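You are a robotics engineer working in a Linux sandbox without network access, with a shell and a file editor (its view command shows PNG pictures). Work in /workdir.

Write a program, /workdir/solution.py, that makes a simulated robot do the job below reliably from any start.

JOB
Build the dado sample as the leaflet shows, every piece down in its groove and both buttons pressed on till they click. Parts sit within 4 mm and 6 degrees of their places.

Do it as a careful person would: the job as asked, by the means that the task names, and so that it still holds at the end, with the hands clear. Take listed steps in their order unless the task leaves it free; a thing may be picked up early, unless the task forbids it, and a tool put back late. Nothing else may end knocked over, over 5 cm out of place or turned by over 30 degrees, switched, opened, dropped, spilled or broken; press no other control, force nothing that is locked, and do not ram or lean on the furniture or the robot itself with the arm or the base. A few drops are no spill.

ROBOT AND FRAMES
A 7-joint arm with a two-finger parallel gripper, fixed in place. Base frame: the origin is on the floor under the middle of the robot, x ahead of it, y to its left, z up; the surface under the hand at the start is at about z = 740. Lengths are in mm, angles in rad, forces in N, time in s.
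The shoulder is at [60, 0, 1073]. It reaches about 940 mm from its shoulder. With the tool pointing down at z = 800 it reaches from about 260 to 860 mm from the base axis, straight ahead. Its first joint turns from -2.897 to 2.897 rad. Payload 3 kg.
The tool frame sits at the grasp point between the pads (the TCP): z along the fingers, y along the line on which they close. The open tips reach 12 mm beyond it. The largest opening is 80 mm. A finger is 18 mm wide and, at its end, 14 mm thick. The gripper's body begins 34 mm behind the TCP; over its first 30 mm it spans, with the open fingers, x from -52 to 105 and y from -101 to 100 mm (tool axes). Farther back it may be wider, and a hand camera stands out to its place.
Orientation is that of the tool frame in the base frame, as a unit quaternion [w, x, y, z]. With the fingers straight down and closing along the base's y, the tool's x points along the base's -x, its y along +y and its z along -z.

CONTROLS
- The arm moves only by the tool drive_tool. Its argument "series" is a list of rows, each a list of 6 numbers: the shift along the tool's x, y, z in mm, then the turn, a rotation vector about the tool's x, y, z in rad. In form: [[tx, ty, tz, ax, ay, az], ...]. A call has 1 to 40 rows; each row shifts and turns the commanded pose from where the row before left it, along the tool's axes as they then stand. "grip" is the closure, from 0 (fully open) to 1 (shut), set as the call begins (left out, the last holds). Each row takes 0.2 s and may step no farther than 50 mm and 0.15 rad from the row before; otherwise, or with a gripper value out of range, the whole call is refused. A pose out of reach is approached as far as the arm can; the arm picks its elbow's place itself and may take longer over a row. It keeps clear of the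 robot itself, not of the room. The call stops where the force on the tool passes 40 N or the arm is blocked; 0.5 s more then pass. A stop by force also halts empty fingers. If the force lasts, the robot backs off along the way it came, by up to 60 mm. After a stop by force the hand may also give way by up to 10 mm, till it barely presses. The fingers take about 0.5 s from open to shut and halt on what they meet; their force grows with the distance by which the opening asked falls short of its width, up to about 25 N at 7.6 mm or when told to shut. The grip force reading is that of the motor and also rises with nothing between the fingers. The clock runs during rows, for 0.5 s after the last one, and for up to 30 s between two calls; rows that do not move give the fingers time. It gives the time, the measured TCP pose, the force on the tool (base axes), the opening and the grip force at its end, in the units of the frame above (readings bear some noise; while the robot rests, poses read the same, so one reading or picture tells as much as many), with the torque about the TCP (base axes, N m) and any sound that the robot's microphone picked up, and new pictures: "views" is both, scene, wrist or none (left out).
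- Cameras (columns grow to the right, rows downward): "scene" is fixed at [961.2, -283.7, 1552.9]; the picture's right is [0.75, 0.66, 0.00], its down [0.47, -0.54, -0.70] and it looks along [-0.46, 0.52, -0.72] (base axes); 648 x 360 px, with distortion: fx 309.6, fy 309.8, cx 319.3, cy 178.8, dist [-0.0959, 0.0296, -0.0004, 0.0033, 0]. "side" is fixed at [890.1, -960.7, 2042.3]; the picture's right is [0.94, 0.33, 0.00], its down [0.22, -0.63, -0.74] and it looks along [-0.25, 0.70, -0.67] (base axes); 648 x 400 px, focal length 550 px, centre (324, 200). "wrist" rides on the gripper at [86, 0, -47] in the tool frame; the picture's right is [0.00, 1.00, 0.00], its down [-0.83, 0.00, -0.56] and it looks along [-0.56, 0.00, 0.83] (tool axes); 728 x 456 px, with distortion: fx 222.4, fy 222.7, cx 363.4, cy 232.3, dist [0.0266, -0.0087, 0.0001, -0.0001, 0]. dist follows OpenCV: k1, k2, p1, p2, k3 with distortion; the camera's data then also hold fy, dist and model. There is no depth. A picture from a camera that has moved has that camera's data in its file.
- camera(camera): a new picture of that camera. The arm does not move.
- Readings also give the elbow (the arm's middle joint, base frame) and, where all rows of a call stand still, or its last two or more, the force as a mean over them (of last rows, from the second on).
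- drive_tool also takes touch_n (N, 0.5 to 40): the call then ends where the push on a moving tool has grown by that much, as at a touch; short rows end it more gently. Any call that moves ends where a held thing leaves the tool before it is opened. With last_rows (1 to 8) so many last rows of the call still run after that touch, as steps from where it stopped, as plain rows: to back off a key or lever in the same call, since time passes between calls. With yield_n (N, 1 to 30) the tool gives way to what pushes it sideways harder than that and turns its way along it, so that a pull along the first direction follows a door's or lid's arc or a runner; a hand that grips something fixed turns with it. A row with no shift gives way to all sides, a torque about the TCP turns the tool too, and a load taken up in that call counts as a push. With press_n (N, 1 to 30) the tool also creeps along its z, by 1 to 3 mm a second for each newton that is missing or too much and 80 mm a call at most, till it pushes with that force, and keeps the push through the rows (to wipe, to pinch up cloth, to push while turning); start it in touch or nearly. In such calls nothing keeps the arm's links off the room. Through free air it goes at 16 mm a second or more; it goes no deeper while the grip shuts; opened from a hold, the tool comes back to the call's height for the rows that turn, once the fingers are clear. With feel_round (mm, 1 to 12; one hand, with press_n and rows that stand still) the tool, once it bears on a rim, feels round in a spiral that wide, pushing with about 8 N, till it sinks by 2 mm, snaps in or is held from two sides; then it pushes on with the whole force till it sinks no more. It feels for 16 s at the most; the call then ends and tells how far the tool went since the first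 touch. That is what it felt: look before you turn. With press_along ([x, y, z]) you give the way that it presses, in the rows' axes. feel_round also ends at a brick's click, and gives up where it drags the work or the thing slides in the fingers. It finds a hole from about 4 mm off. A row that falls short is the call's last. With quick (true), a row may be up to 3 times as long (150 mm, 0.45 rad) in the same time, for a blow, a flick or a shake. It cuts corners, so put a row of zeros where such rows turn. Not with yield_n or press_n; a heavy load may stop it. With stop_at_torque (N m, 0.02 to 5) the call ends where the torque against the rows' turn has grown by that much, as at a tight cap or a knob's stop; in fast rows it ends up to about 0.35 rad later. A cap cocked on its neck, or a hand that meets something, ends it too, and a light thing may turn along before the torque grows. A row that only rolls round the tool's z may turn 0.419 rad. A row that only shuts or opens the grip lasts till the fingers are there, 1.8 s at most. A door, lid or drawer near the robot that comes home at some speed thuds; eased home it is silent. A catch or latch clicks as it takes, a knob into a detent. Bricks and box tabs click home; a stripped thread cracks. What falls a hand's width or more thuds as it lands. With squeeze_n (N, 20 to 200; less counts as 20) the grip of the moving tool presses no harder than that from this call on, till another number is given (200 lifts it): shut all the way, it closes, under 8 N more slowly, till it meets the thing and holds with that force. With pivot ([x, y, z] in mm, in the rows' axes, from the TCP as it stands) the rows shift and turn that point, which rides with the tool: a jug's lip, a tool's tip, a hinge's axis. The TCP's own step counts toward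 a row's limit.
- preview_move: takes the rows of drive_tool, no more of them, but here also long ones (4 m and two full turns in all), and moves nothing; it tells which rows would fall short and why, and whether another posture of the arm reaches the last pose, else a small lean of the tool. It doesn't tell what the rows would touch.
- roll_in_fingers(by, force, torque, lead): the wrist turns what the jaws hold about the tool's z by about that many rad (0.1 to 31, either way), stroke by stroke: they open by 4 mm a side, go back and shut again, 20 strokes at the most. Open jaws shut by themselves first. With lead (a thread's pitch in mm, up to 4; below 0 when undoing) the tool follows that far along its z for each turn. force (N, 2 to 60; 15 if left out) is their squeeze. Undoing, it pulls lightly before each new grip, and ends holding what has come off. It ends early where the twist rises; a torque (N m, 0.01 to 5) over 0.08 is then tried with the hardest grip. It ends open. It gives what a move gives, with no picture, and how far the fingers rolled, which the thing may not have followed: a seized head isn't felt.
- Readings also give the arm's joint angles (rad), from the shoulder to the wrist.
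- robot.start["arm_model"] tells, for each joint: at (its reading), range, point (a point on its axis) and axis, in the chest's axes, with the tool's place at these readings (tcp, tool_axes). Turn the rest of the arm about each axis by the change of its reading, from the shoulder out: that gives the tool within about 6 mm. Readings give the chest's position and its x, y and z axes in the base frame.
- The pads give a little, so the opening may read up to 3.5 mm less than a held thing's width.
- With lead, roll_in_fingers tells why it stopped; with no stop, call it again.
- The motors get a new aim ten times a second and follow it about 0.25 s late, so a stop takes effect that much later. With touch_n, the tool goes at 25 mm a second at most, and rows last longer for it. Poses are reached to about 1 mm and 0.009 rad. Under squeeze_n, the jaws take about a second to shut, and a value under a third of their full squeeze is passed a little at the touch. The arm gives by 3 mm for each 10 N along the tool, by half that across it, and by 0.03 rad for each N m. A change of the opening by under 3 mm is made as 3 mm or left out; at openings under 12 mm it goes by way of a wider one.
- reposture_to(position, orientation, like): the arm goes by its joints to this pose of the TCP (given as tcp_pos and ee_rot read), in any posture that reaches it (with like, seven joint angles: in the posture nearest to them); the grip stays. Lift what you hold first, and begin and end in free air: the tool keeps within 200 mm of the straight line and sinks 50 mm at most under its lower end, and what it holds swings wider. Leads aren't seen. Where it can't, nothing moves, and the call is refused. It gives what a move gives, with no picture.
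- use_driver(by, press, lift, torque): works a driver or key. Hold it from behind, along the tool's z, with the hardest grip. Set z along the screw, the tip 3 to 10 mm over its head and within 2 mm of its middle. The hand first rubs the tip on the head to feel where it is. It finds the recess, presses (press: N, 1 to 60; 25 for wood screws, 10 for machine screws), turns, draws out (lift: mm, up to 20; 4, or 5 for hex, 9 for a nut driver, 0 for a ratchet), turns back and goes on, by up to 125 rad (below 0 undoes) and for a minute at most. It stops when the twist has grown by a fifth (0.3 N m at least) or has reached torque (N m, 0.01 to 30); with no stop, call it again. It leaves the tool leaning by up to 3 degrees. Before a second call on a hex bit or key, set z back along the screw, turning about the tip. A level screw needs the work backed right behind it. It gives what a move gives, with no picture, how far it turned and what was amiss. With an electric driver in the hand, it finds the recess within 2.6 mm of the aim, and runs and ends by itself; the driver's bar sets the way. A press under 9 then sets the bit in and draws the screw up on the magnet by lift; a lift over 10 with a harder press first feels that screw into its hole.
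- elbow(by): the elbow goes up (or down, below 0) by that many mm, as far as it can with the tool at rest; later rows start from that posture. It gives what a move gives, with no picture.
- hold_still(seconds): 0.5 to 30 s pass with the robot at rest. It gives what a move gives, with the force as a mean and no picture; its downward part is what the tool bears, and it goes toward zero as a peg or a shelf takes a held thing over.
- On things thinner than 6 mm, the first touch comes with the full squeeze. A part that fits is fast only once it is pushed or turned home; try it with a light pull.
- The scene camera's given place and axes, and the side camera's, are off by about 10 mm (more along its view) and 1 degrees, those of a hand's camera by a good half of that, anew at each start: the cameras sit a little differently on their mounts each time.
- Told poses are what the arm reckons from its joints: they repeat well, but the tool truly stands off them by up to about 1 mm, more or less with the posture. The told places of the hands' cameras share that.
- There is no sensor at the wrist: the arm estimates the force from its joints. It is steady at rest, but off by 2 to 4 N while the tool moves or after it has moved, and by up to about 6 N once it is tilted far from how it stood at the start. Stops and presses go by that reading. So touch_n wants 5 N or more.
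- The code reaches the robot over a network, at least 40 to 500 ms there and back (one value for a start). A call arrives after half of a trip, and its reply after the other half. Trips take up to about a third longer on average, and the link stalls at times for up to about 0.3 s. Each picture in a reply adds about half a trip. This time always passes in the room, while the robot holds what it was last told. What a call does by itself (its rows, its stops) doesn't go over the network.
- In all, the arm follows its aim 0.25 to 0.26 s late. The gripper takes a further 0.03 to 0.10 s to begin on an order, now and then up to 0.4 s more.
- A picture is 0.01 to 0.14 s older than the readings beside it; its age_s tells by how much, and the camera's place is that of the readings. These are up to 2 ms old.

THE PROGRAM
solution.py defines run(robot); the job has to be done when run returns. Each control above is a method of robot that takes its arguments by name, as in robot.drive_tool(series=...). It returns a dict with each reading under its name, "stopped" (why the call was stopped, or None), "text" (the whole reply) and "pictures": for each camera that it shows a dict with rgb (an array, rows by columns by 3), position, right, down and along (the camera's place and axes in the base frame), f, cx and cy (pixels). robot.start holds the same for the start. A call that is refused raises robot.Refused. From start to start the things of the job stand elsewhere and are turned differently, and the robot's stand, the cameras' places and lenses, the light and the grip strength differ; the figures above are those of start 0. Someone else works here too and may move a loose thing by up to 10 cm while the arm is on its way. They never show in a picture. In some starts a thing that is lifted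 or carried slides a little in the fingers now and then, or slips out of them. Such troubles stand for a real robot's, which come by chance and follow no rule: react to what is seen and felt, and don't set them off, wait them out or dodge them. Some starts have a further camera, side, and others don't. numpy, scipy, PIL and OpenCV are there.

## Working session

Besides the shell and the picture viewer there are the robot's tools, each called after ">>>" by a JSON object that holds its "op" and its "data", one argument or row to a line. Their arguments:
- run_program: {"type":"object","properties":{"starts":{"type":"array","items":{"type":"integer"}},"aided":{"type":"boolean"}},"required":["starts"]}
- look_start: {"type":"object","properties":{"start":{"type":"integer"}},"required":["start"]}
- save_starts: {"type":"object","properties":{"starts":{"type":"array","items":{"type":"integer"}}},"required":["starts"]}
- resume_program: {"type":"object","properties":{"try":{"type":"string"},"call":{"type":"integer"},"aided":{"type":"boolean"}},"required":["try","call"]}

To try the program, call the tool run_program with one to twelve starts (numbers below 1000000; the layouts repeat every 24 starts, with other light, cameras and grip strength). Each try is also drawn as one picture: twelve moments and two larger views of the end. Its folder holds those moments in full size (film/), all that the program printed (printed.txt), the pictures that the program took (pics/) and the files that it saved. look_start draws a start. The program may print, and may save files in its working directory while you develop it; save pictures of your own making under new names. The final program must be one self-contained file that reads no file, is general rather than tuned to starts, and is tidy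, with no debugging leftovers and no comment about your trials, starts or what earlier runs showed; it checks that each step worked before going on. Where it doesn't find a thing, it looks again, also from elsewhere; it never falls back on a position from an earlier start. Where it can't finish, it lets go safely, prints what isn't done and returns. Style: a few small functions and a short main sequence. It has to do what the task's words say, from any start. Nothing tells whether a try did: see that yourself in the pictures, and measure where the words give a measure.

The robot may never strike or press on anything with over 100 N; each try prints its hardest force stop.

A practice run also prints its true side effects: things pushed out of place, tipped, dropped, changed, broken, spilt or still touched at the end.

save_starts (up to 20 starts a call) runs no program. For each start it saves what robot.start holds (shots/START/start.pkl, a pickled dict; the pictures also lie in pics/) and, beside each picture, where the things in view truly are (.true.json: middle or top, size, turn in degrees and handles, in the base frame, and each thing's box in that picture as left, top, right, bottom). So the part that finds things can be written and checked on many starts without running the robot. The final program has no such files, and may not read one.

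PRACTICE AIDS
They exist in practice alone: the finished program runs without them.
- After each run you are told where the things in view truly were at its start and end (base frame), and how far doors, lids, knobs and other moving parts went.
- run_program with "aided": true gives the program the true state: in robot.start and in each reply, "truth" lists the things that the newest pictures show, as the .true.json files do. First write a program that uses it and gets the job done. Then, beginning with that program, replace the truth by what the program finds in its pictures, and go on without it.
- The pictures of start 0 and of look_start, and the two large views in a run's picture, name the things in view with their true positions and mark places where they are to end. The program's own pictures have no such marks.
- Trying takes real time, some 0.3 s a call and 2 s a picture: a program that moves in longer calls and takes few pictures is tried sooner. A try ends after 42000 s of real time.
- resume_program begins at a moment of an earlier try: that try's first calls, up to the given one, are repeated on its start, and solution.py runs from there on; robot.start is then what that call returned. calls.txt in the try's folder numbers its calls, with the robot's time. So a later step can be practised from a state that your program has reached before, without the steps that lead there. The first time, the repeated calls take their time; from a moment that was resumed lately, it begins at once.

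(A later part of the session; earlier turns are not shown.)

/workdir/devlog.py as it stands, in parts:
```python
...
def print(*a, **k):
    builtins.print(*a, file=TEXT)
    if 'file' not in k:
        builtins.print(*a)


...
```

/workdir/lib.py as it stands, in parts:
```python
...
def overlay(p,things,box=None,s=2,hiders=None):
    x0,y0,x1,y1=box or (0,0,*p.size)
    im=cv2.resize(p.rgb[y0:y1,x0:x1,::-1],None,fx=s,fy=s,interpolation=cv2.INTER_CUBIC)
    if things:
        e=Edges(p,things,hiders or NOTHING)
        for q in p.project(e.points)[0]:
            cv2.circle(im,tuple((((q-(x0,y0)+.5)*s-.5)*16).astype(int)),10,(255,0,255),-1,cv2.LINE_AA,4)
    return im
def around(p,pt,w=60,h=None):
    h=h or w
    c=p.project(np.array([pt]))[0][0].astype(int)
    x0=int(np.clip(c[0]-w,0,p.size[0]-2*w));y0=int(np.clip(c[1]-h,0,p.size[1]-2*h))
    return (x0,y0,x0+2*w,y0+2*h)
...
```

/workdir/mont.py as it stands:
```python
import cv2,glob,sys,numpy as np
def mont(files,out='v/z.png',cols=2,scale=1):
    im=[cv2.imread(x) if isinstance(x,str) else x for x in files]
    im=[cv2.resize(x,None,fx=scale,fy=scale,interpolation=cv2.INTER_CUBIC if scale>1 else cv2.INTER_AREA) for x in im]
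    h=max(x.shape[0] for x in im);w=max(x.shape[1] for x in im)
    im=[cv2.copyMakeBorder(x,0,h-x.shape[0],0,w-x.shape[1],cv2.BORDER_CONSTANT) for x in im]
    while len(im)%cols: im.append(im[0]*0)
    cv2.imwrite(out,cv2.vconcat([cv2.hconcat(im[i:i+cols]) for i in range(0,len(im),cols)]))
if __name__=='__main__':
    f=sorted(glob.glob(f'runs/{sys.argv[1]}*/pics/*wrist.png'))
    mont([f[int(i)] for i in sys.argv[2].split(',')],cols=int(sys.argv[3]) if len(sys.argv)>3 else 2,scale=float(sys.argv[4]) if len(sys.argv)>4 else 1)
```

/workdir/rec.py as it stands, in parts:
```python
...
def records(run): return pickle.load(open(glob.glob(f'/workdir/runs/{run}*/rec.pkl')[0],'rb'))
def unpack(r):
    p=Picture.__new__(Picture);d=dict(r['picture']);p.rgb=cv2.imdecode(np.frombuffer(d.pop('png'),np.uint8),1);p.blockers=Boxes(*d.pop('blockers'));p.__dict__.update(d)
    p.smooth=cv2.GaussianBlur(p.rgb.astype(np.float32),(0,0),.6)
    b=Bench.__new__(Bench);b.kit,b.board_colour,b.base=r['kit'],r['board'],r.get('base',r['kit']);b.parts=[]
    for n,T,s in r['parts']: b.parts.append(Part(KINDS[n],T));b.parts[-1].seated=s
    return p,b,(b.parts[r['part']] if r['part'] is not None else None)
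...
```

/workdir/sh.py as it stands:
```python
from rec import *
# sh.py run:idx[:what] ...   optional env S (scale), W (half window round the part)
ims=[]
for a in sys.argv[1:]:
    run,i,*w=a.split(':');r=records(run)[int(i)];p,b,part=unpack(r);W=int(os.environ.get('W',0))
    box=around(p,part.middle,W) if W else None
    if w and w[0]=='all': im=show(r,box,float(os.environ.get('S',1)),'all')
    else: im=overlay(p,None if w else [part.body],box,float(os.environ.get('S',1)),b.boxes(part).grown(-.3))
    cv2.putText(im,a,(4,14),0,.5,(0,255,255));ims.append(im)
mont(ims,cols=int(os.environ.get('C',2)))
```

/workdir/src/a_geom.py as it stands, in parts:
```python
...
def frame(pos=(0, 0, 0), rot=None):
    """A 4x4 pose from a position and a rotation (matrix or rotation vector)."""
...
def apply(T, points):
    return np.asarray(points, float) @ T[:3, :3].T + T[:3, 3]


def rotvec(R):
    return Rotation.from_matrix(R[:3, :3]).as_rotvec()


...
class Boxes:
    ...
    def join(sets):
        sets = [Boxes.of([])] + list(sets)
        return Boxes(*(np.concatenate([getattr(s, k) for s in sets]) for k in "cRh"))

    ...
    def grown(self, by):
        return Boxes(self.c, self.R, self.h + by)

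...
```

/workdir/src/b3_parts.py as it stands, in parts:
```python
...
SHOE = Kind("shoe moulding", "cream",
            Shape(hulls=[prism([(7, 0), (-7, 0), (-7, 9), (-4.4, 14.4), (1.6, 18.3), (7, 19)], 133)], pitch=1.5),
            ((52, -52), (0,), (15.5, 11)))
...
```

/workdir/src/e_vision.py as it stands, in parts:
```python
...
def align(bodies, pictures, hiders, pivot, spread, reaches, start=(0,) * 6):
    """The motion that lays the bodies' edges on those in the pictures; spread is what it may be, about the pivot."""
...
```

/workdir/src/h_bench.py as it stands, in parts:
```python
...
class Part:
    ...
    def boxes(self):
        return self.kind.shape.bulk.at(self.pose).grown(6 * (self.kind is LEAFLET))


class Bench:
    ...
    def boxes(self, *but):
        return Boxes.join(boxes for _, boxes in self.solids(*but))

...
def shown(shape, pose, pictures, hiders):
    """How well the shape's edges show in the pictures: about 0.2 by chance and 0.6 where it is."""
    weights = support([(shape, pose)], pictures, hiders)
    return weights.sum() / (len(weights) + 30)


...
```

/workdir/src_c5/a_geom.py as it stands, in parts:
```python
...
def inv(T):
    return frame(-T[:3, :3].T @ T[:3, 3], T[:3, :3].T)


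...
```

View /workdir/v/z.png

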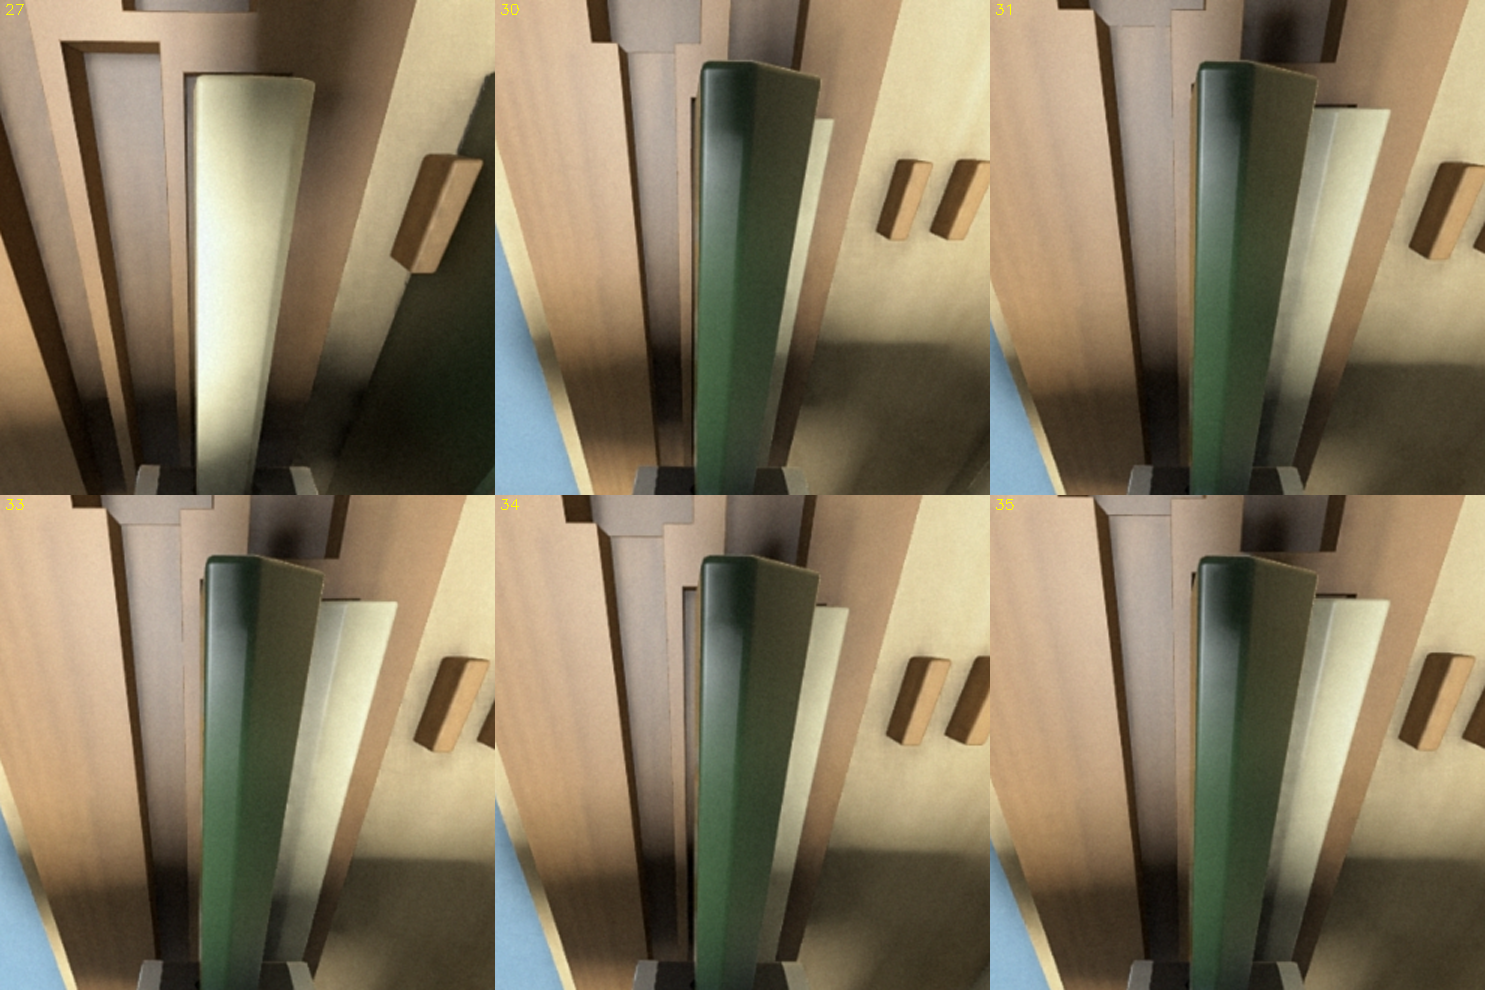

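```bash
cd /workdir; export OMP_NUM_THREADS=1; python - <<'E'
from rec import *
ims=[]
for run,i,w in (('024_start0',28,0),('024_start12',38,1),('024_start12',39,1),('024_start12',40,1)):
    R=records(run)
    p,b,part=unpack(R[i])
    for x in (-125,125):
        c=apply(b.base,(x,-33,35))
        box=around(p,c,45)
        im=overlay(p,None,box,4)
        cv2.putText(im,run[4:]+' '+str(i),(4,14),0,.5,(0,255,255));ims.append(im)
mont(ims,cols=4)
E
grep -n "^def " lib.py; sed -n '/^def overlay/,/^def /p;/^def around/,/^def /p' lib.py
```

```text
6:def load(run): return pickle.load(open(glob.glob(f'/workdir/runs/{run}/log.pkl')[0],'rb'))
7:def survey(s): return load(f'00[89]_start{s}')
8:def tcp(r):
10:def wpics(log):
16:def truth(s):
21:def truekit(s):
24:def overlay(p,things,box=None,s=2,hiders=None):
32:def around(p,pt,w=60,h=None):
37:def rect(p,T,r1,r2,s,grid=10,gamma=1):
50:def calibrated(s):
61:def LOG(*a): pass
def overlay(p,things,box=None,s=2,hiders=None):
    x0,y0,x1,y1=box or (0,0,*p.size)
    im=cv2.resize(p.rgb[y0:y1,x0:x1,::-1],None,fx=s,fy=s,interpolation=cv2.INTER_CUBIC)
    if things:
        e=Edges(p,things,hiders or NOTHING)
        for q in p.project(e.points)[0]:
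            cv2.circle(im,tuple((((q-(x0,y0)+.5)*s-.5)*16).astype(int)),10,(255,0,255),-1,cv2.LINE_AA,4)
    return im
def around(p,pt,w=60,h=None):
def around(p,pt,w=60,h=None):
    h=h or w
    c=p.project(np.array([pt]))[0][0].astype(int)
    x0=int(np.clip(c[0]-w,0,p.size[0]-2*w));y0=int(np.clip(c[1]-h,0,p.size[1]-2*h))
    return (x0,y0,x0+2*w,y0+2*h)
def rect(p,T,r1,r2,s,grid=10,gamma=1):
```

View /workdir/v/z.png

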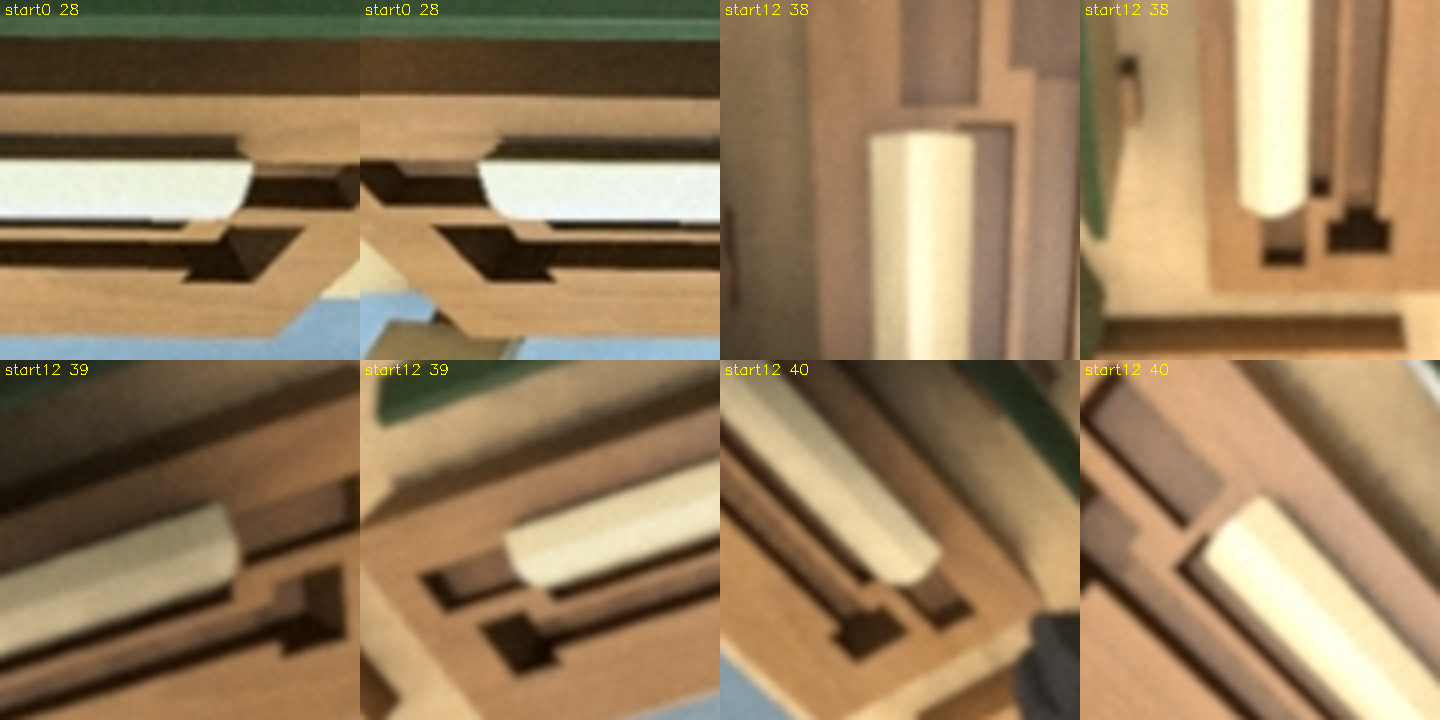

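```bash
cd /workdir; for d in runs/02[0-4]_start*; do [ -f $d/log.txt ] && echo "$d: $(grep -m1 'grip shoe' $d/log.txt | cut -c24-60) | $(grep -c 'peck shoe' $d/log.txt) pecks | $(grep 'peck shoe' $d/log.txt | tail -1 | sed 's/.*->//') | $(grep -m1 'after shoe' $d/log.txt | cut -c26-80) | skirt pecks $(grep -c 'peck skirt' $d/log.txt)"; done; grep -E "shoe" runs/024_start7/log.txt | grep -v held | cut -c1-150 | head -40
```

```text
runs/020_start0:  [-0.6 0.4 0.7|3 2 1] 13.3 25.2 | 2 pecks |  [0.2 0.7 1.3|-3 -4 -2] [0.7 1.9] False |  0.62 [-0.5 -0.3 1.1|-0 -3 -1] | skirt pecks 1
runs/020_start2:  [0.5 0.3 0.3|2 1 -2] 13.2 29.7 | 5 pecks |  [-1.1 1.1 0.0|5 3 1] [-0.4  0.5] False |  0.51 [-1.5 0.1 -0.2|3 1 -1] | skirt pecks 2
runs/020_start3:  [-0.0 -0.1 0.4|2 2 -7] 13.0 31.1 | 9 pecks |  [-0.7 0.6 1.0|4 -6 0] [0.2 1.8] False |  0.56 [0.2 -0.3 1.4|3 -6 -0] | skirt pecks 1
runs/020_start4:  [-0.1 -0.2 -0.2|3 6 0] 13.0 30.7 | 1 pecks |  [-0.1 0.0 0.7|-2 0 -2] [0.6 0.7] False |  0.63 [-0.6 -0.0 0.5|-2 1 -3] | skirt pecks 6
runs/021_start0:  [-0.7 0.5 0.7|5 4 3] 13.3 24.9 | 4 pecks |  [0.1 0.7 0.1|4 -2 1] 0.4 True |  0.62 [0.3 -0.0 0.3|5 1 -0] | skirt pecks 2
runs/021_start2:  [0.0 -0.2 -0.1|2 -0 -1] 13.0 29.7 | 2 pecks |  [0.9 1.0 0.3|0 10 -0] 1.6 True |  0.63 [1.0 -0.1 0.2|-1 1 -1] | skirt pecks 1
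runs/021_start3:  [0.1 -0.5 -0.1|3 -2 -1] 13.0 30.8 | 2 pecks |  [-0.6 1.0 0.1|-0 3 -1] 0.5 True |  0.54 [-0.2 0.1 0.0|-1 1 -1] | skirt pecks 1
runs/021_start4:  [0.4 0.1 0.3|-1 -2 -0] 13.0 29.5 | 1 pecks |  [0.1 0.2 -0.0|1 -0 -2] 0.0 True |  0.60 [-0.3 0.6 0.2|-0 2 -1] | skirt pecks 1
runs/022_start0:  [0.7 0.3 -0.0|1 1 -2] 13.3 25.1 | 1 pecks |  [0.4 0.4 0.3|-2 -4 1] 0.8 True |  0.55 [0.2 0.9 0.8|-1 -3 -2] 0.55 0.25 0.24 0.33 | skirt pecks 4
runs/022_start2:  [-0.4 -0.3 0.4|4 -4 -1] 13.0 29.6 | 9 pecks |  [-1.7 0.9 -1.2|5 -13 3] 0.6 True |  0.53 [-0.1 1.2 1.1|-1 -0 2] 0.53 0.28 0.26 0.49 | skirt pecks 1
runs/022_start3:  [-0.4 0.2 -0.4|-1 2 -2] 13.0 31.1 | 2 pecks |  [-1.0 1.3 -1.9|-2 -5 -0] -1.2 True |  0.54 [0.6 0.5 0.7|-1 -6 -7] 0.54 0.21 0.22 0.29 | skirt pecks 1
runs/022_start4:  [0.4 0.1 -0.9|4 -0 3] 13.0 29.5 | 4 pecks |  [0.5 0.2 -0.3|7 -4 -2] 0.2 True |  0.54 [0.4 0.3 0.5|-1 -5 -4] 0.54 0.32 0.23 0.39 | skirt pecks 1
runs/023_start0:  | 0 pecks |  |  | skirt pecks 0
runs/024_start0:  [-0.0 0.1 -0.4|-3 1 -2] 13.3 24.8 | 1 pecks |  [-11.1 -0.4 -1.4|-0 5 1] -0.7 True |  0 0.42 [0.1 0.6 0.9|0 -1 -0] 0.42 0.14 0.12 0.29 | skirt pecks 78
runs/024_start12:  [0.3 -0.1 -0.5|5 2 1] 12.9 26.2 | 13 pecks |  [-2.8 -0.4 4.0|-2 2 1] 4.3 True |  | skirt pecks 0
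runs/024_start2:  [0.1 -0.5 0.5|0 4 5] 13.0 30.4 | 1 pecks |  [-0.0 0.2 -0.3|-0 -4 1] 0.3 True |  0 0.50 [0.0 0.4 8.5|-1 -0 -0] 0.48 0.25 0.25 0.50 | skirt pecks 1
runs/024_start3:  [-0.4 -0.1 -0.3|-0 -1 -2] 13.0 31.2 | 1 pecks |  [-0.8 0.3 0.6|-1 0 2] 0.7 True |  0 0.55 [0.7 0.5 0.6|-0 -6 -7] 0.55 0.22 0.19 0.27 | skirt pecks 1
runs/024_start4:  [-0.0 -0.4 -0.8|-0 -5 1] 13.0 29.8 | 1 pecks |  [-0.1 0.2 -0.1|-1 0 1] -0.1 True |  0 0.52 [-0.0 0.6 0.6|-1 -2 -2] 0.52 0.28 0.25 0.28 | skirt pecks 1
runs/024_start7:  [0.1 -0.2 1.1|0 -4 2] 13.0 43.4 | 24 pecks |  [-0.1 -2.1 -0.8|-4 -4 -2] -0.3 True |  0 0.54 [0.1 -0.6 0.5|-0 -1 -1] 0.54 0.22 0.22 0.23 | skirt pecks 11
 134   52    stock shoe  2.4 @(-0,-136,9) tilt 0 yaw -0
 302   52    plan shoe  lean 0/-0 gap 1.1/1.5 at [52.  0. 18.] w14 @(-0,-33,34) tilt 0 yaw -0
 321   89 #7 hover shoe  0.50 0.26 [0.2 0.3 0.1|0 -0 2]
 324   96    down shoe  [0.1 -0.3 1.1|0 -4 2] None 19.2
 326   97    grip shoe  [0.1 -0.2 1.1|0 -4 2] 13.0 43.4
 353  124    peck shoe  5 (0, 0, 0) [0.0 -0.5 7.5|-6 -1 1] -> [-0.2 -0.1 4.5|-7 0 -3] 4.6 True
 366  132    peck shoe  5 (0.0, 0.5, 0) [0.1 0.6 7.1|-6 -1 -2] -> [0.2 1.0 4.6|-6 0 -3] 4.6 True
 380  139    peck shoe  5 (0.0, -0.5, 0) [-0.0 -0.6 7.5|-3 -3 -1] -> [-0.3 -0.9 4.0|-6 -1 -1] 4.3 True
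 407  161    peck shoe  5 (0.7, 0.0, 0) [0.7 -0.6 6.9|3 -4 -2] -> [0.7 -0.1 4.1|3 -3 -2] 4.5 True
 423  171    peck shoe  5 (-0.7, 0.0, 0) [-0.7 -0.0 7.0|3 -2 -2] -> [-0.6 0.5 2.9|4 -13 -4] 4.7 True
 438  181    peck shoe  5 (0.0, 1.0, 0) [-0.1 0.8 8.0|2 -3 -1] -> [0.1 0.8 4.4|2 -1 -1] 4.5 True
 457  196    peck shoe  5 (0.0, -1.0, 0) [-0.0 -0.9 7.8|2 -3 -2] -> [-0.1 -0.5 4.1|2 -1 -2] 4.2 True
 471  205    peck shoe  5 (1.4, 0.0, 0) [1.4 -0.1 8.0|2 -2 -2] -> [1.5 -0.1 3.1|2 -7 -3] 4.1 True
 494  222    peck shoe  5 (-1.4, 0.0, 0) [-1.6 0.0 7.6|2 -2 -1] -> [-0.9 -0.2 2.1|2 -13 -2] 3.9 True
 513  234    peck shoe  5 (0.0, 1.6, 0) [-0.2 1.5 7.2|2 -4 -1] -> [-0.3 1.2 4.7|2 3 -1] 5.2 True
 532  248    peck shoe  5 (0.0, -1.6, 0) [0.2 -1.6 7.4|2 1 -2] -> [0.3 -1.5 3.6|2 2 -3] 3.9 True
 556  263    peck shoe  5 (2.2399999999999998, 0.0, 0) [2.2 0.1 7.4|2 -6 -3] -> [1.9 0.6 3.1|3 -11 -4] 4.6 True
 573  274    peck shoe  5 (-2.2399999999999998, 0.0, 0) [-2.3 0.1 8.1|0 4 -1] -> [-2.3 0.3 2.5|-0 -8 -3] 3.5 True
Trying again: the shoe moulding doesn't go in
 605  306 #36 locate shoe  1.7 @(-2,-30,40) tilt 1 yaw -0 moved 3.6
 606  306    plan shoe  lean -1/-0 gap 6.5/1.5 at [52.  0. 18.] w14 @(1,-32,35) tilt 0 yaw 0
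 612  315 #37 hover shoe  0.51 0.56 [0.1 -0.0 -0.0|-27 -0 1]
 615  321    down shoe  [-0.1 -0.1 -0.2|3 -0 1] None 34.3
 617  322    grip shoe  [-0.1 0.1 -0.1|3 -0 1] 12.7 43.0
 638  338    peck shoe  5 (0, 0, 0) [-0.3 0.0 7.7|0 1 0] -> [-0.2 0.1 3.2|-0 -12 -1] 4.7 True
 654  350    peck shoe  5 (0.0, 0.5, 0) [0.2 0.5 7.2|-0 0 -1] -> [0.3 0.6 4.0|-0 -7 -1] 4.9 True
 675  364    peck shoe  5 (0.0, -0.5, 0) [0.0 -0.3 7.6|3 -5 1] -> [-0.1 -0.3 4.8|1 4 -1] 5.4 True
 691  372    peck shoe  5 (0.7, 0.0, 0) [0.7 -0.1 7.7|3 3 -0] -> [1.1 0.0 3.2|0 -9 -3] 4.4 True
 706  382    peck shoe  5 (-0.7, 0.0, 0) [-0.8 -0.0 7.8|3 3 0] -> [-0.6 0.0 2.7|0 -13 -0] 4.4 True
 719  390    peck shoe  5 (0.0, 1.0, 0) [0.1 0.9 7.6|-2 3 0] -> [0.1 0.8 3.6|-2 -9 -1] 4.9 True
 732  397    peck shoe  5 (0.0, -1.0, 0) [0.1 -1.1 7.2|-3 -5 0] -> [0.1 -1.5 4.3|-2 10 -3] 5.7 True
 745  405    peck shoe  5 (1.4, 0.0, 0) [1.4 -0.2 7.0|-3 1 -1] -> [1.5 -0.1 5.6|-2 10 0] 7.0 True
 758  412    peck shoe  5 (-1.4, 0.0, 0) [-1.4 -0.1 7.2|-3 -3 -1] -> [-2.0 0.1 3.1|-3 -11 -1] 4.6 True
 785  434    peck shoe  5 (0.0, 1.6, 0) [0.3 1.9 7.2|2 -0 -0] -> [0.1 2.1 3.7|3 -1 -2] 3.9 True
 802  446    peck shoe  5 (0.0, -1.6, 0) [-0.1 -1.7 7.7|-5 -3 -2] -> [-0.1 -2.1 -0.8|-4 -4 -2] -0.3 True
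 815  460 #60 after shoe  0 0.54 [0.1 -0.6 0.5|-0 -1 -1] 0.54 0.22 0.22 0.23
```

```bash
cd /workdir; export OMP_NUM_THREADS=1; cat > t30.py <<'E'
from rec import *
ims=[]
for run,i in (('024_start0',26),('024_start12',12),('024_start12',20),('024_start7',8),('024_start7',40),('024_start2',None),('024_start3',None),('024_start4',None)):
    R=records(run)
    if i is None: i=next(k for k,r in enumerate(R) if r['tag']=='held' and r['parts'][r['part']][0].startswith('shoe'))
    p,b,part=unpack(R[i]);fits=[]
    for roll in np.radians(np.arange(-24,25,4)):
        pose=part.pose@frame((0,0,12))@frame(rot=roll*X)@frame((0,0,-12))
        pose=align([(SHOE.shape,pose)],[p],b.boxes(part),p.tool,(1,1,1,.03,.01,.003),(5,4,3,2,1.5,1.5))@pose
        fits.append((shown(SHOE.shape,pose,[p],b.boxes(part)),pose))
    print(run,i,R[i]['tag'],' '.join('%.2f'%f[0] for f in fits))
    m,pose=max(fits,key=lambda f:f[0]);e=inv(part.pose)@pose;print('   best',e[:3,3].round(1),np.degrees(rotvec(e)).round(1))
    box=(280,0,480,200)
    a=overlay(p,[(SHOE.shape,part.pose)],box,1.8,b.boxes(part).grown(-.3));cv2.putText(a,run[4:]+' '+str(i),(4,14),0,.5,(0,255,255));ims.append(a)
mont(ims,cols=4)
E
python t30.py
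```

```text
024_start0 26 held 0.20 0.12 0.15 0.38 0.36 0.43 0.46 0.44 0.37 0.28 0.16 0.20 0.19
   best [-0.   0.   0.2] [-0.1  0.1 -0. ]
024_start12 12 held 0.16 0.18 0.17 0.20 0.22 0.33 0.36 0.34 0.18 0.11 0.16 0.09 0.15
   best [0.1 0.1 0.2] [ 0.1  0.  -0.1]
024_start12 20 held 0.12 0.15 0.13 0.17 0.19 0.23 0.31 0.32 0.26 0.22 0.09 0.19 0.17
   best [0.1 0.8 0.6] [ 2.8  0.1 -0.1]
024_start7 8 held 0.11 0.05 0.06 0.07 0.19 0.36 0.38 0.36 0.19 0.13 0.11 0.14 0.08
   best [ 0.  -0.1  0.1] [-0.1  0.1  0. ]
024_start7 40 held 0.06 0.06 0.06 0.09 0.24 0.37 0.41 0.40 0.24 0.13 0.07 0.14 0.10
   best [ 0.  -0.  -0.2] [ 0.2 -0.1  0. ]
024_start2 8 held 0.08 0.14 0.18 0.20 0.26 0.37 0.41 0.35 0.26 0.18 0.17 0.24 0.10
   best [-0.  0.  0.] [ 0. -0.  0.]
024_start3 13 held 0.09 0.09 0.17 0.19 0.30 0.36 0.44 0.42 0.33 0.25 0.15 0.18 0.18
   best [0.  0.1 0.3] [ 0.3  0.1 -0. ]
024_start4 8 held 0.08 0.10 0.09 0.37 0.31 0.48 0.50 0.48 0.32 0.13 0.17 0.18 0.14
   best [ 0. -0. -0.] [-0.  0.  0.]
```

View /workdir/v/z.png

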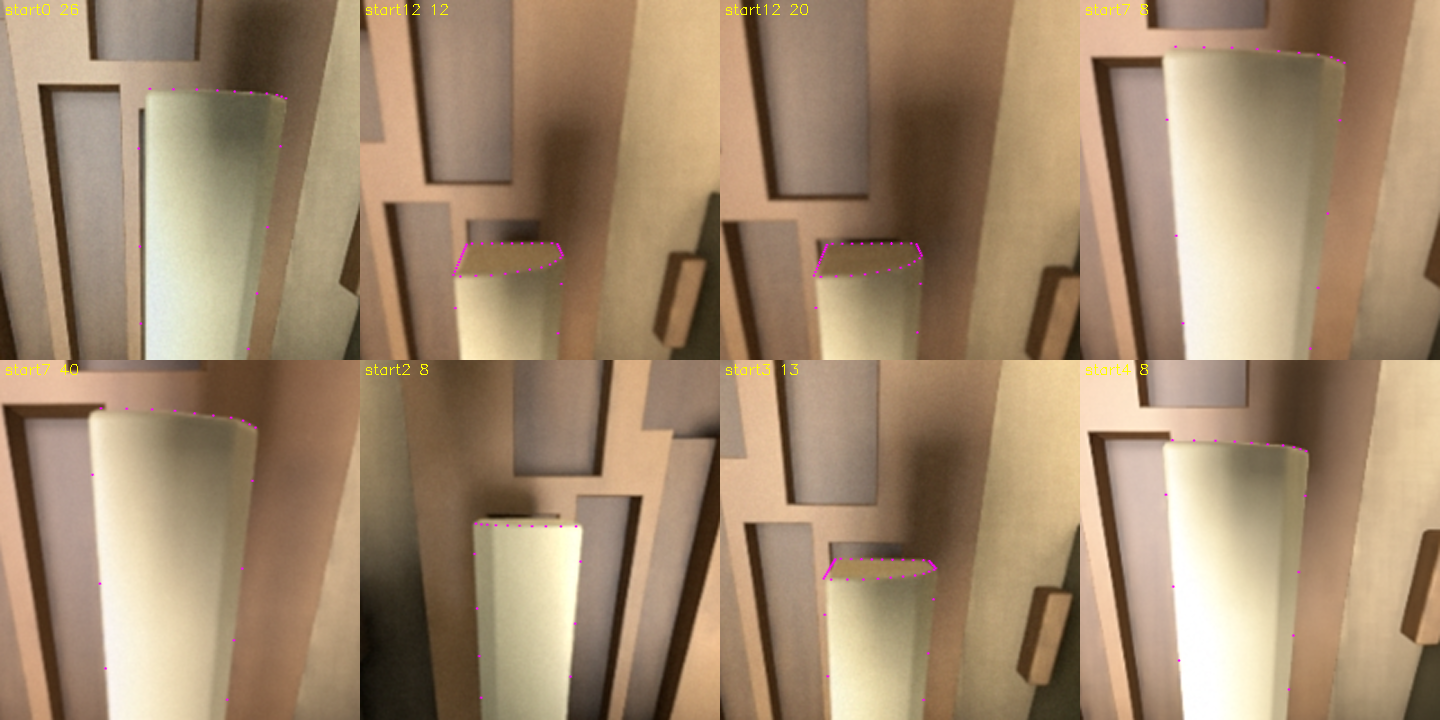

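```bash
cd /workdir; grep -E " kit " runs/024_start*/log.txt | cut -c1-150; grep -E "peck (skirt|post|plint)|after|Trying" runs/024_start7/log.txt | cut -c11-150 | head -48; grep -E "held shoe" runs/024_start7/log.txt | cut -c11-150 | sed -n '1,6p;40,50p'
```

```text
runs/024_start0/log.txt:  45   52    kit  7 0.45 [-5.0 3.9 8.9|4 -5 -9] [6.0 3.5 -1.0|-0 1 25]
runs/024_start12/log.txt:  43   55    kit  7 0.33 [1.3 -5.4 -4.6|-2 -2 6] [-3.3 -3.6 -0.8|-0 -1 -0]
runs/024_start2/log.txt:  43   55    kit  7 0.41 [-1.3 7.4 -7.0|-1 4 3] [2.0 3.2 0.0|0 -1 -0]
runs/024_start3/log.txt:  49   63    kit  7 0.39 [-0.6 1.0 -3.3|2 5 -12] [1.6 2.7 0.2|0 -1 -0]
runs/024_start4/log.txt:  46   57    kit  7 0.43 [-1.2 5.6 7.9|3 2 5] [0.9 4.9 -1.4|0 1 1]
runs/024_start7/log.txt:  41   52    kit  7 0.35 [-3.0 2.6 13.1|3 -11 -7] [2.9 -1.5 0.2|-0 2 28]
in: the shoe moulding doesn't go in
#60 after shoe  0 0.54 [0.1 -0.6 0.5|-0 -1 -1] 0.54 0.22 0.22 0.23
   peck skirt 10 (0, 0, 0) [0.3 0.0 12.6|-5 -1 -0] -> [-0.3 -0.1 9.5|-4 -1 3] 9.7 True
   peck skirt 10 (0.0, 0.5, 0) [-0.0 0.3 12.5|-1 4 1] -> [-0.3 0.4 10.3|-0 2 1] 10.6 True
   peck skirt 10 (0.0, -0.5, 0) [-0.0 -0.6 12.2|-1 2 2] -> [-0.1 -0.5 9.5|-1 -9 1] 10.7 True
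   peck skirt 10 (0.7, 0.0, 0) [0.5 -0.0 13.1|-1 1 2] -> [0.5 0.1 9.8|-1 -1 2] 9.9 True
   peck skirt 10 (-0.7, 0.0, 0) [-0.3 -0.0 12.1|-1 1 1] -> [-0.4 -0.2 10.1|-1 -3 0] 10.5 True
   peck skirt 10 (0.0, 1.0, 0) [0.3 1.0 13.1|-1 1 2] -> [0.3 1.2 9.8|-1 -3 1] 10.2 True
   peck skirt 10 (0.0, -1.0, 0) [-0.1 -0.8 12.9|-1 -2 2] -> [-0.1 -1.1 8.9|-1 -1 2] 9.0 True
   peck skirt 10 (1.4, 0.0, 0) [1.5 -0.2 12.1|-1 -3 2] -> [1.2 -0.2 9.9|-0 -2 0] 10.2 True
   peck skirt 10 (-1.4, 0.0, 0) [-1.6 -0.1 12.4|-1 -2 2] -> [-1.7 0.1 10.0|-0 -0 2] 10.0 True
   peck skirt 10 (0.0, 1.6, 0) [-0.1 1.8 13.0|-1 0 2] -> [-0.1 1.7 9.5|-1 -4 2] 10.0 True
   peck skirt 10 (0.0, -1.6, 0) [-0.1 -1.7 12.5|-1 -3 2] -> [-0.1 -2.1 1.0|0 2 -2] 1.3 True
#88 after skirt 0 0.53 [0.2 -0.5 -0.4|2 -1 -2] 0.53 0.16 0.14 0.04
   peck post 38 (0, 0, 0) [0.3 0.1 40.3|3 -0 5] -> [0.4 -0.2 26.1|3 -0 5] 26.1 False
   peck post 22 (0, 0, 0) [-0.1 -0.2 24.9|2 -0 6] -> [0.7 0.9 2.1|3 -2 6] 2.2 True
#92 after post None 0.55 [-0.2 -0.1 0.3|-0 0 7] 0.55 0.26 0.27 0.36
   peck post 38 (0, 0, 0) [-0.0 -0.2 41.1|-0 -5 3] -> [0.3 -0.1 27.6|-0 -5 3] 27.7 False
   peck post 22 (0, 0, 0) [-0.0 0.0 24.5|0 -5 2] -> [0.6 0.9 0.6|3 -6 2] 0.7 True
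#96 after post None 0.48 [-0.7 0.1 -0.0|2 2 -1] 0.48 0.23 0.34 0.32
   peck plint 138 (0, 0, 0) [-0.3 0.0 140.1|3 1 -4] -> [-0.1 -0.0 12.9|3 1 -4] 13.0 False
   peck plint 10 (0, 0, 0) [-0.1 -0.3 12.6|-4 -2 -3] -> [-0.4 -0.1 10.2|-4 -2 -3] 10.2 True
   peck plint 10 (0.0, 0.5, 0) [0.0 0.3 12.6|3 0 -1] -> [0.1 0.4 10.4|6 -2 -4] 10.4 True
   peck plint 10 (0.0, -0.5, 0) [0.1 -0.5 12.3|0 2 4] -> [-0.1 -0.8 10.2|-2 2 2] 10.3 True
   peck plint 10 (0.7, 0.0, 0) [0.6 0.1 12.1|-0 1 4] -> [0.7 0.3 10.5|-0 1 4] 10.5 True
   peck plint 10 (-0.7, 0.0, 0) [-0.8 -0.2 12.5|-0 2 -3] -> [-0.8 -0.2 10.6|-0 2 -3] 10.7 True
   peck plint 10 (0.0, 1.0, 0) [-0.1 1.0 12.4|-0 2 -4] -> [0.0 0.9 10.4|-2 1 -5] 10.5 True
   peck plint 10 (0.0, -1.0, 0) [-0.1 -0.8 13.1|0 1 -4] -> [0.2 -0.6 9.7|0 1 -4] 9.7 True
   peck plint 10 (1.4, 0.0, 0) [1.2 0.0 12.6|-2 3 6] -> [1.1 0.2 10.1|3 2 2] 10.1 True
   peck plint 10 (-1.4, 0.0, 0) [-1.4 -0.1 12.1|3 1 2] -> [-1.3 0.4 10.1|9 -1 2] 10.2 True
   peck plint 10 (0.0, 1.6, 0) [0.0 1.6 12.5|5 -1 2] -> [-0.2 1.2 10.2|3 -1 2] 10.2 True
   peck plint 10 (0.0, -1.6, 0) [-0.1 -1.6 13.0|3 -1 2] -> [0.2 -1.8 10.0|3 -1 2] 10.0 True
   peck plint 10 (2.2399999999999998, 0.0, 0) [2.2 -0.2 12.7|-0 -2 2] -> [2.2 -0.2 9.7|-0 -2 2] 9.8 True
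   peck plint 10 (-2.2399999999999998, 0.0, 0) [-2.0 0.7 12.5|-2 -5 0] -> [-1.9 1.1 10.0|5 -7 3] 10.1 True
in: the plinth block doesn't go in
   peck plint 138 (0, 0, 0) [-0.3 0.0 140.8|-2 1 -0] -> [0.5 0.1 13.0|-1 -2 -1] 13.1 False
   peck plint 10 (0, 0, 0) [0.1 -0.0 12.1|-1 -2 -2] -> [0.2 -0.1 9.8|-0 -0 -2] 9.8 True
   peck plint 10 (0.0, 0.5, 0) [0.1 0.6 12.2|-1 -2 -2] -> [-0.0 0.5 9.8|0 0 -2] 9.8 True
   peck plint 10 (0.0, -0.5, 0) [0.0 -0.8 12.8|-1 -2 -2] -> [0.4 -0.7 9.8|-1 -2 -2] 9.9 True
   peck plint 10 (0.7, 0.0, 0) [0.7 0.2 12.2|-5 -3 -2] -> [0.4 0.4 10.0|-5 -3 -2] 10.1 True
   peck plint 10 (-0.7, 0.0, 0) [-1.0 0.0 11.9|-1 -2 -2] -> [-0.8 -0.2 9.9|-1 -2 -2] 10.0 True
   peck plint 10 (0.0, 1.0, 0) [-0.1 0.9 12.3|-1 -2 -2] -> [-0.0 0.4 10.0|-3 -1 -3] 10.1 True
   peck plint 10 (0.0, -1.0, 0) [-0.1 -0.7 13.2|-1 -2 -3] -> [-0.1 -0.6 10.0|-1 -2 -3] 10.0 True
   peck plint 10 (1.4, 0.0, 0) [1.1 -0.0 12.2|4 -3 0] -> [0.7 -0.2 10.3|2 -2 -0] 10.3 True
   peck plint 10 (-1.4, 0.0, 0) [-0.5 0.2 12.8|1 1 -1] -> [-0.5 -0.3 8.2|-4 2 1] 8.3 True
   peck plint 10 (0.0, 1.6, 0) [-0.1 1.6 12.0|-1 -3 -0] -> [-0.2 1.5 10.0|-1 -3 -0] 10.0 True
   peck plint 10 (0.0, -1.6, 0) [-0.0 -1.8 12.7|-1 -3 -0] -> [-0.3 -1.8 10.2|-2 -1 1] 10.2 True
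   peck plint 10 (2.2399999999999998, 0.0, 0) [1.9 0.0 12.8|1 1 -1] -> [2.0 0.6 8.7|4 2 -0] 8.8 True
#8 held shoe  0.37 [0.4 0.1 1.0|-0 33 -0]  base 0.33 [0.4 0.9 0.0|0 -0 0]
#9 held shoe  0.39 [0.4 0.1 0.9|-0 29 0]  base 0.35 [0.6 1.2 0.0|0 -0 0]
#10 held shoe  0.38 [0.4 0.1 1.1|-0 33 0]  base 0.34 [0.7 1.3 0.0|0 -0 -0]
#11 held shoe  0.49 [0.4 0.2 0.9|-0 32 0]  base 0.34 [0.8 1.3 0.0|0 -0 -0]
#12 held shoe  0.39 [0.4 0.1 1.1|-0 34 0]  base 0.30 [1.0 1.3 0.0|0 -0 -1]
#13 held shoe  0.39 [0.4 0.1 1.0|-0 34 1]  base 0.35 [0.9 1.3 0.0|0 -0 -0]
#51 held shoe  0.38 [0.5 0.1 0.2|-0 1 1]  base 0.31 [0.8 1.4 0.0|0 0 0]
#52 held shoe  0.41 [0.5 0.2 0.9|-0 12 0]  base 0.34 [0.9 1.3 0.0|0 0 0]
#53 held shoe  0.38 [0.5 0.2 0.1|-0 1 -1]  base 0.32 [0.9 1.2 0.0|0 0 0]
#54 held shoe  0.41 [0.4 0.1 1.0|-0 16 0]  base 0.32 [0.9 1.4 0.0|0 0 -0]
#55 held shoe  0.46 [0.4 0.1 1.4|-0 24 0]  base 0.31 [0.7 1.4 0.0|0 0 0]
#56 held shoe  0.37 [0.4 0.1 1.2|-0 22 -0]  base 0.33 [0.9 1.2 0.0|0 0 -0]
#57 held shoe  0.42 [0.4 0.2 0.9|-0 17 -0]  base 0.33 [1.0 1.2 0.0|0 0 0]
#58 held shoe  0.38 [0.4 0.2 1.0|-0 19 -0]  base 0.31 [0.7 1.4 0.0|0 0 0]
#59 held shoe  0.38 [0.4 0.2 0.8|-0 19 0]  base 0.31 [0.8 1.5 0.0|0 0 -0]
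```

```bash
cd /workdir; export OMP_NUM_THREADS=1; S=2 C=1 python sh.py 024_start7:9:all 024_start7:59:all
```

```text
(no output)
```

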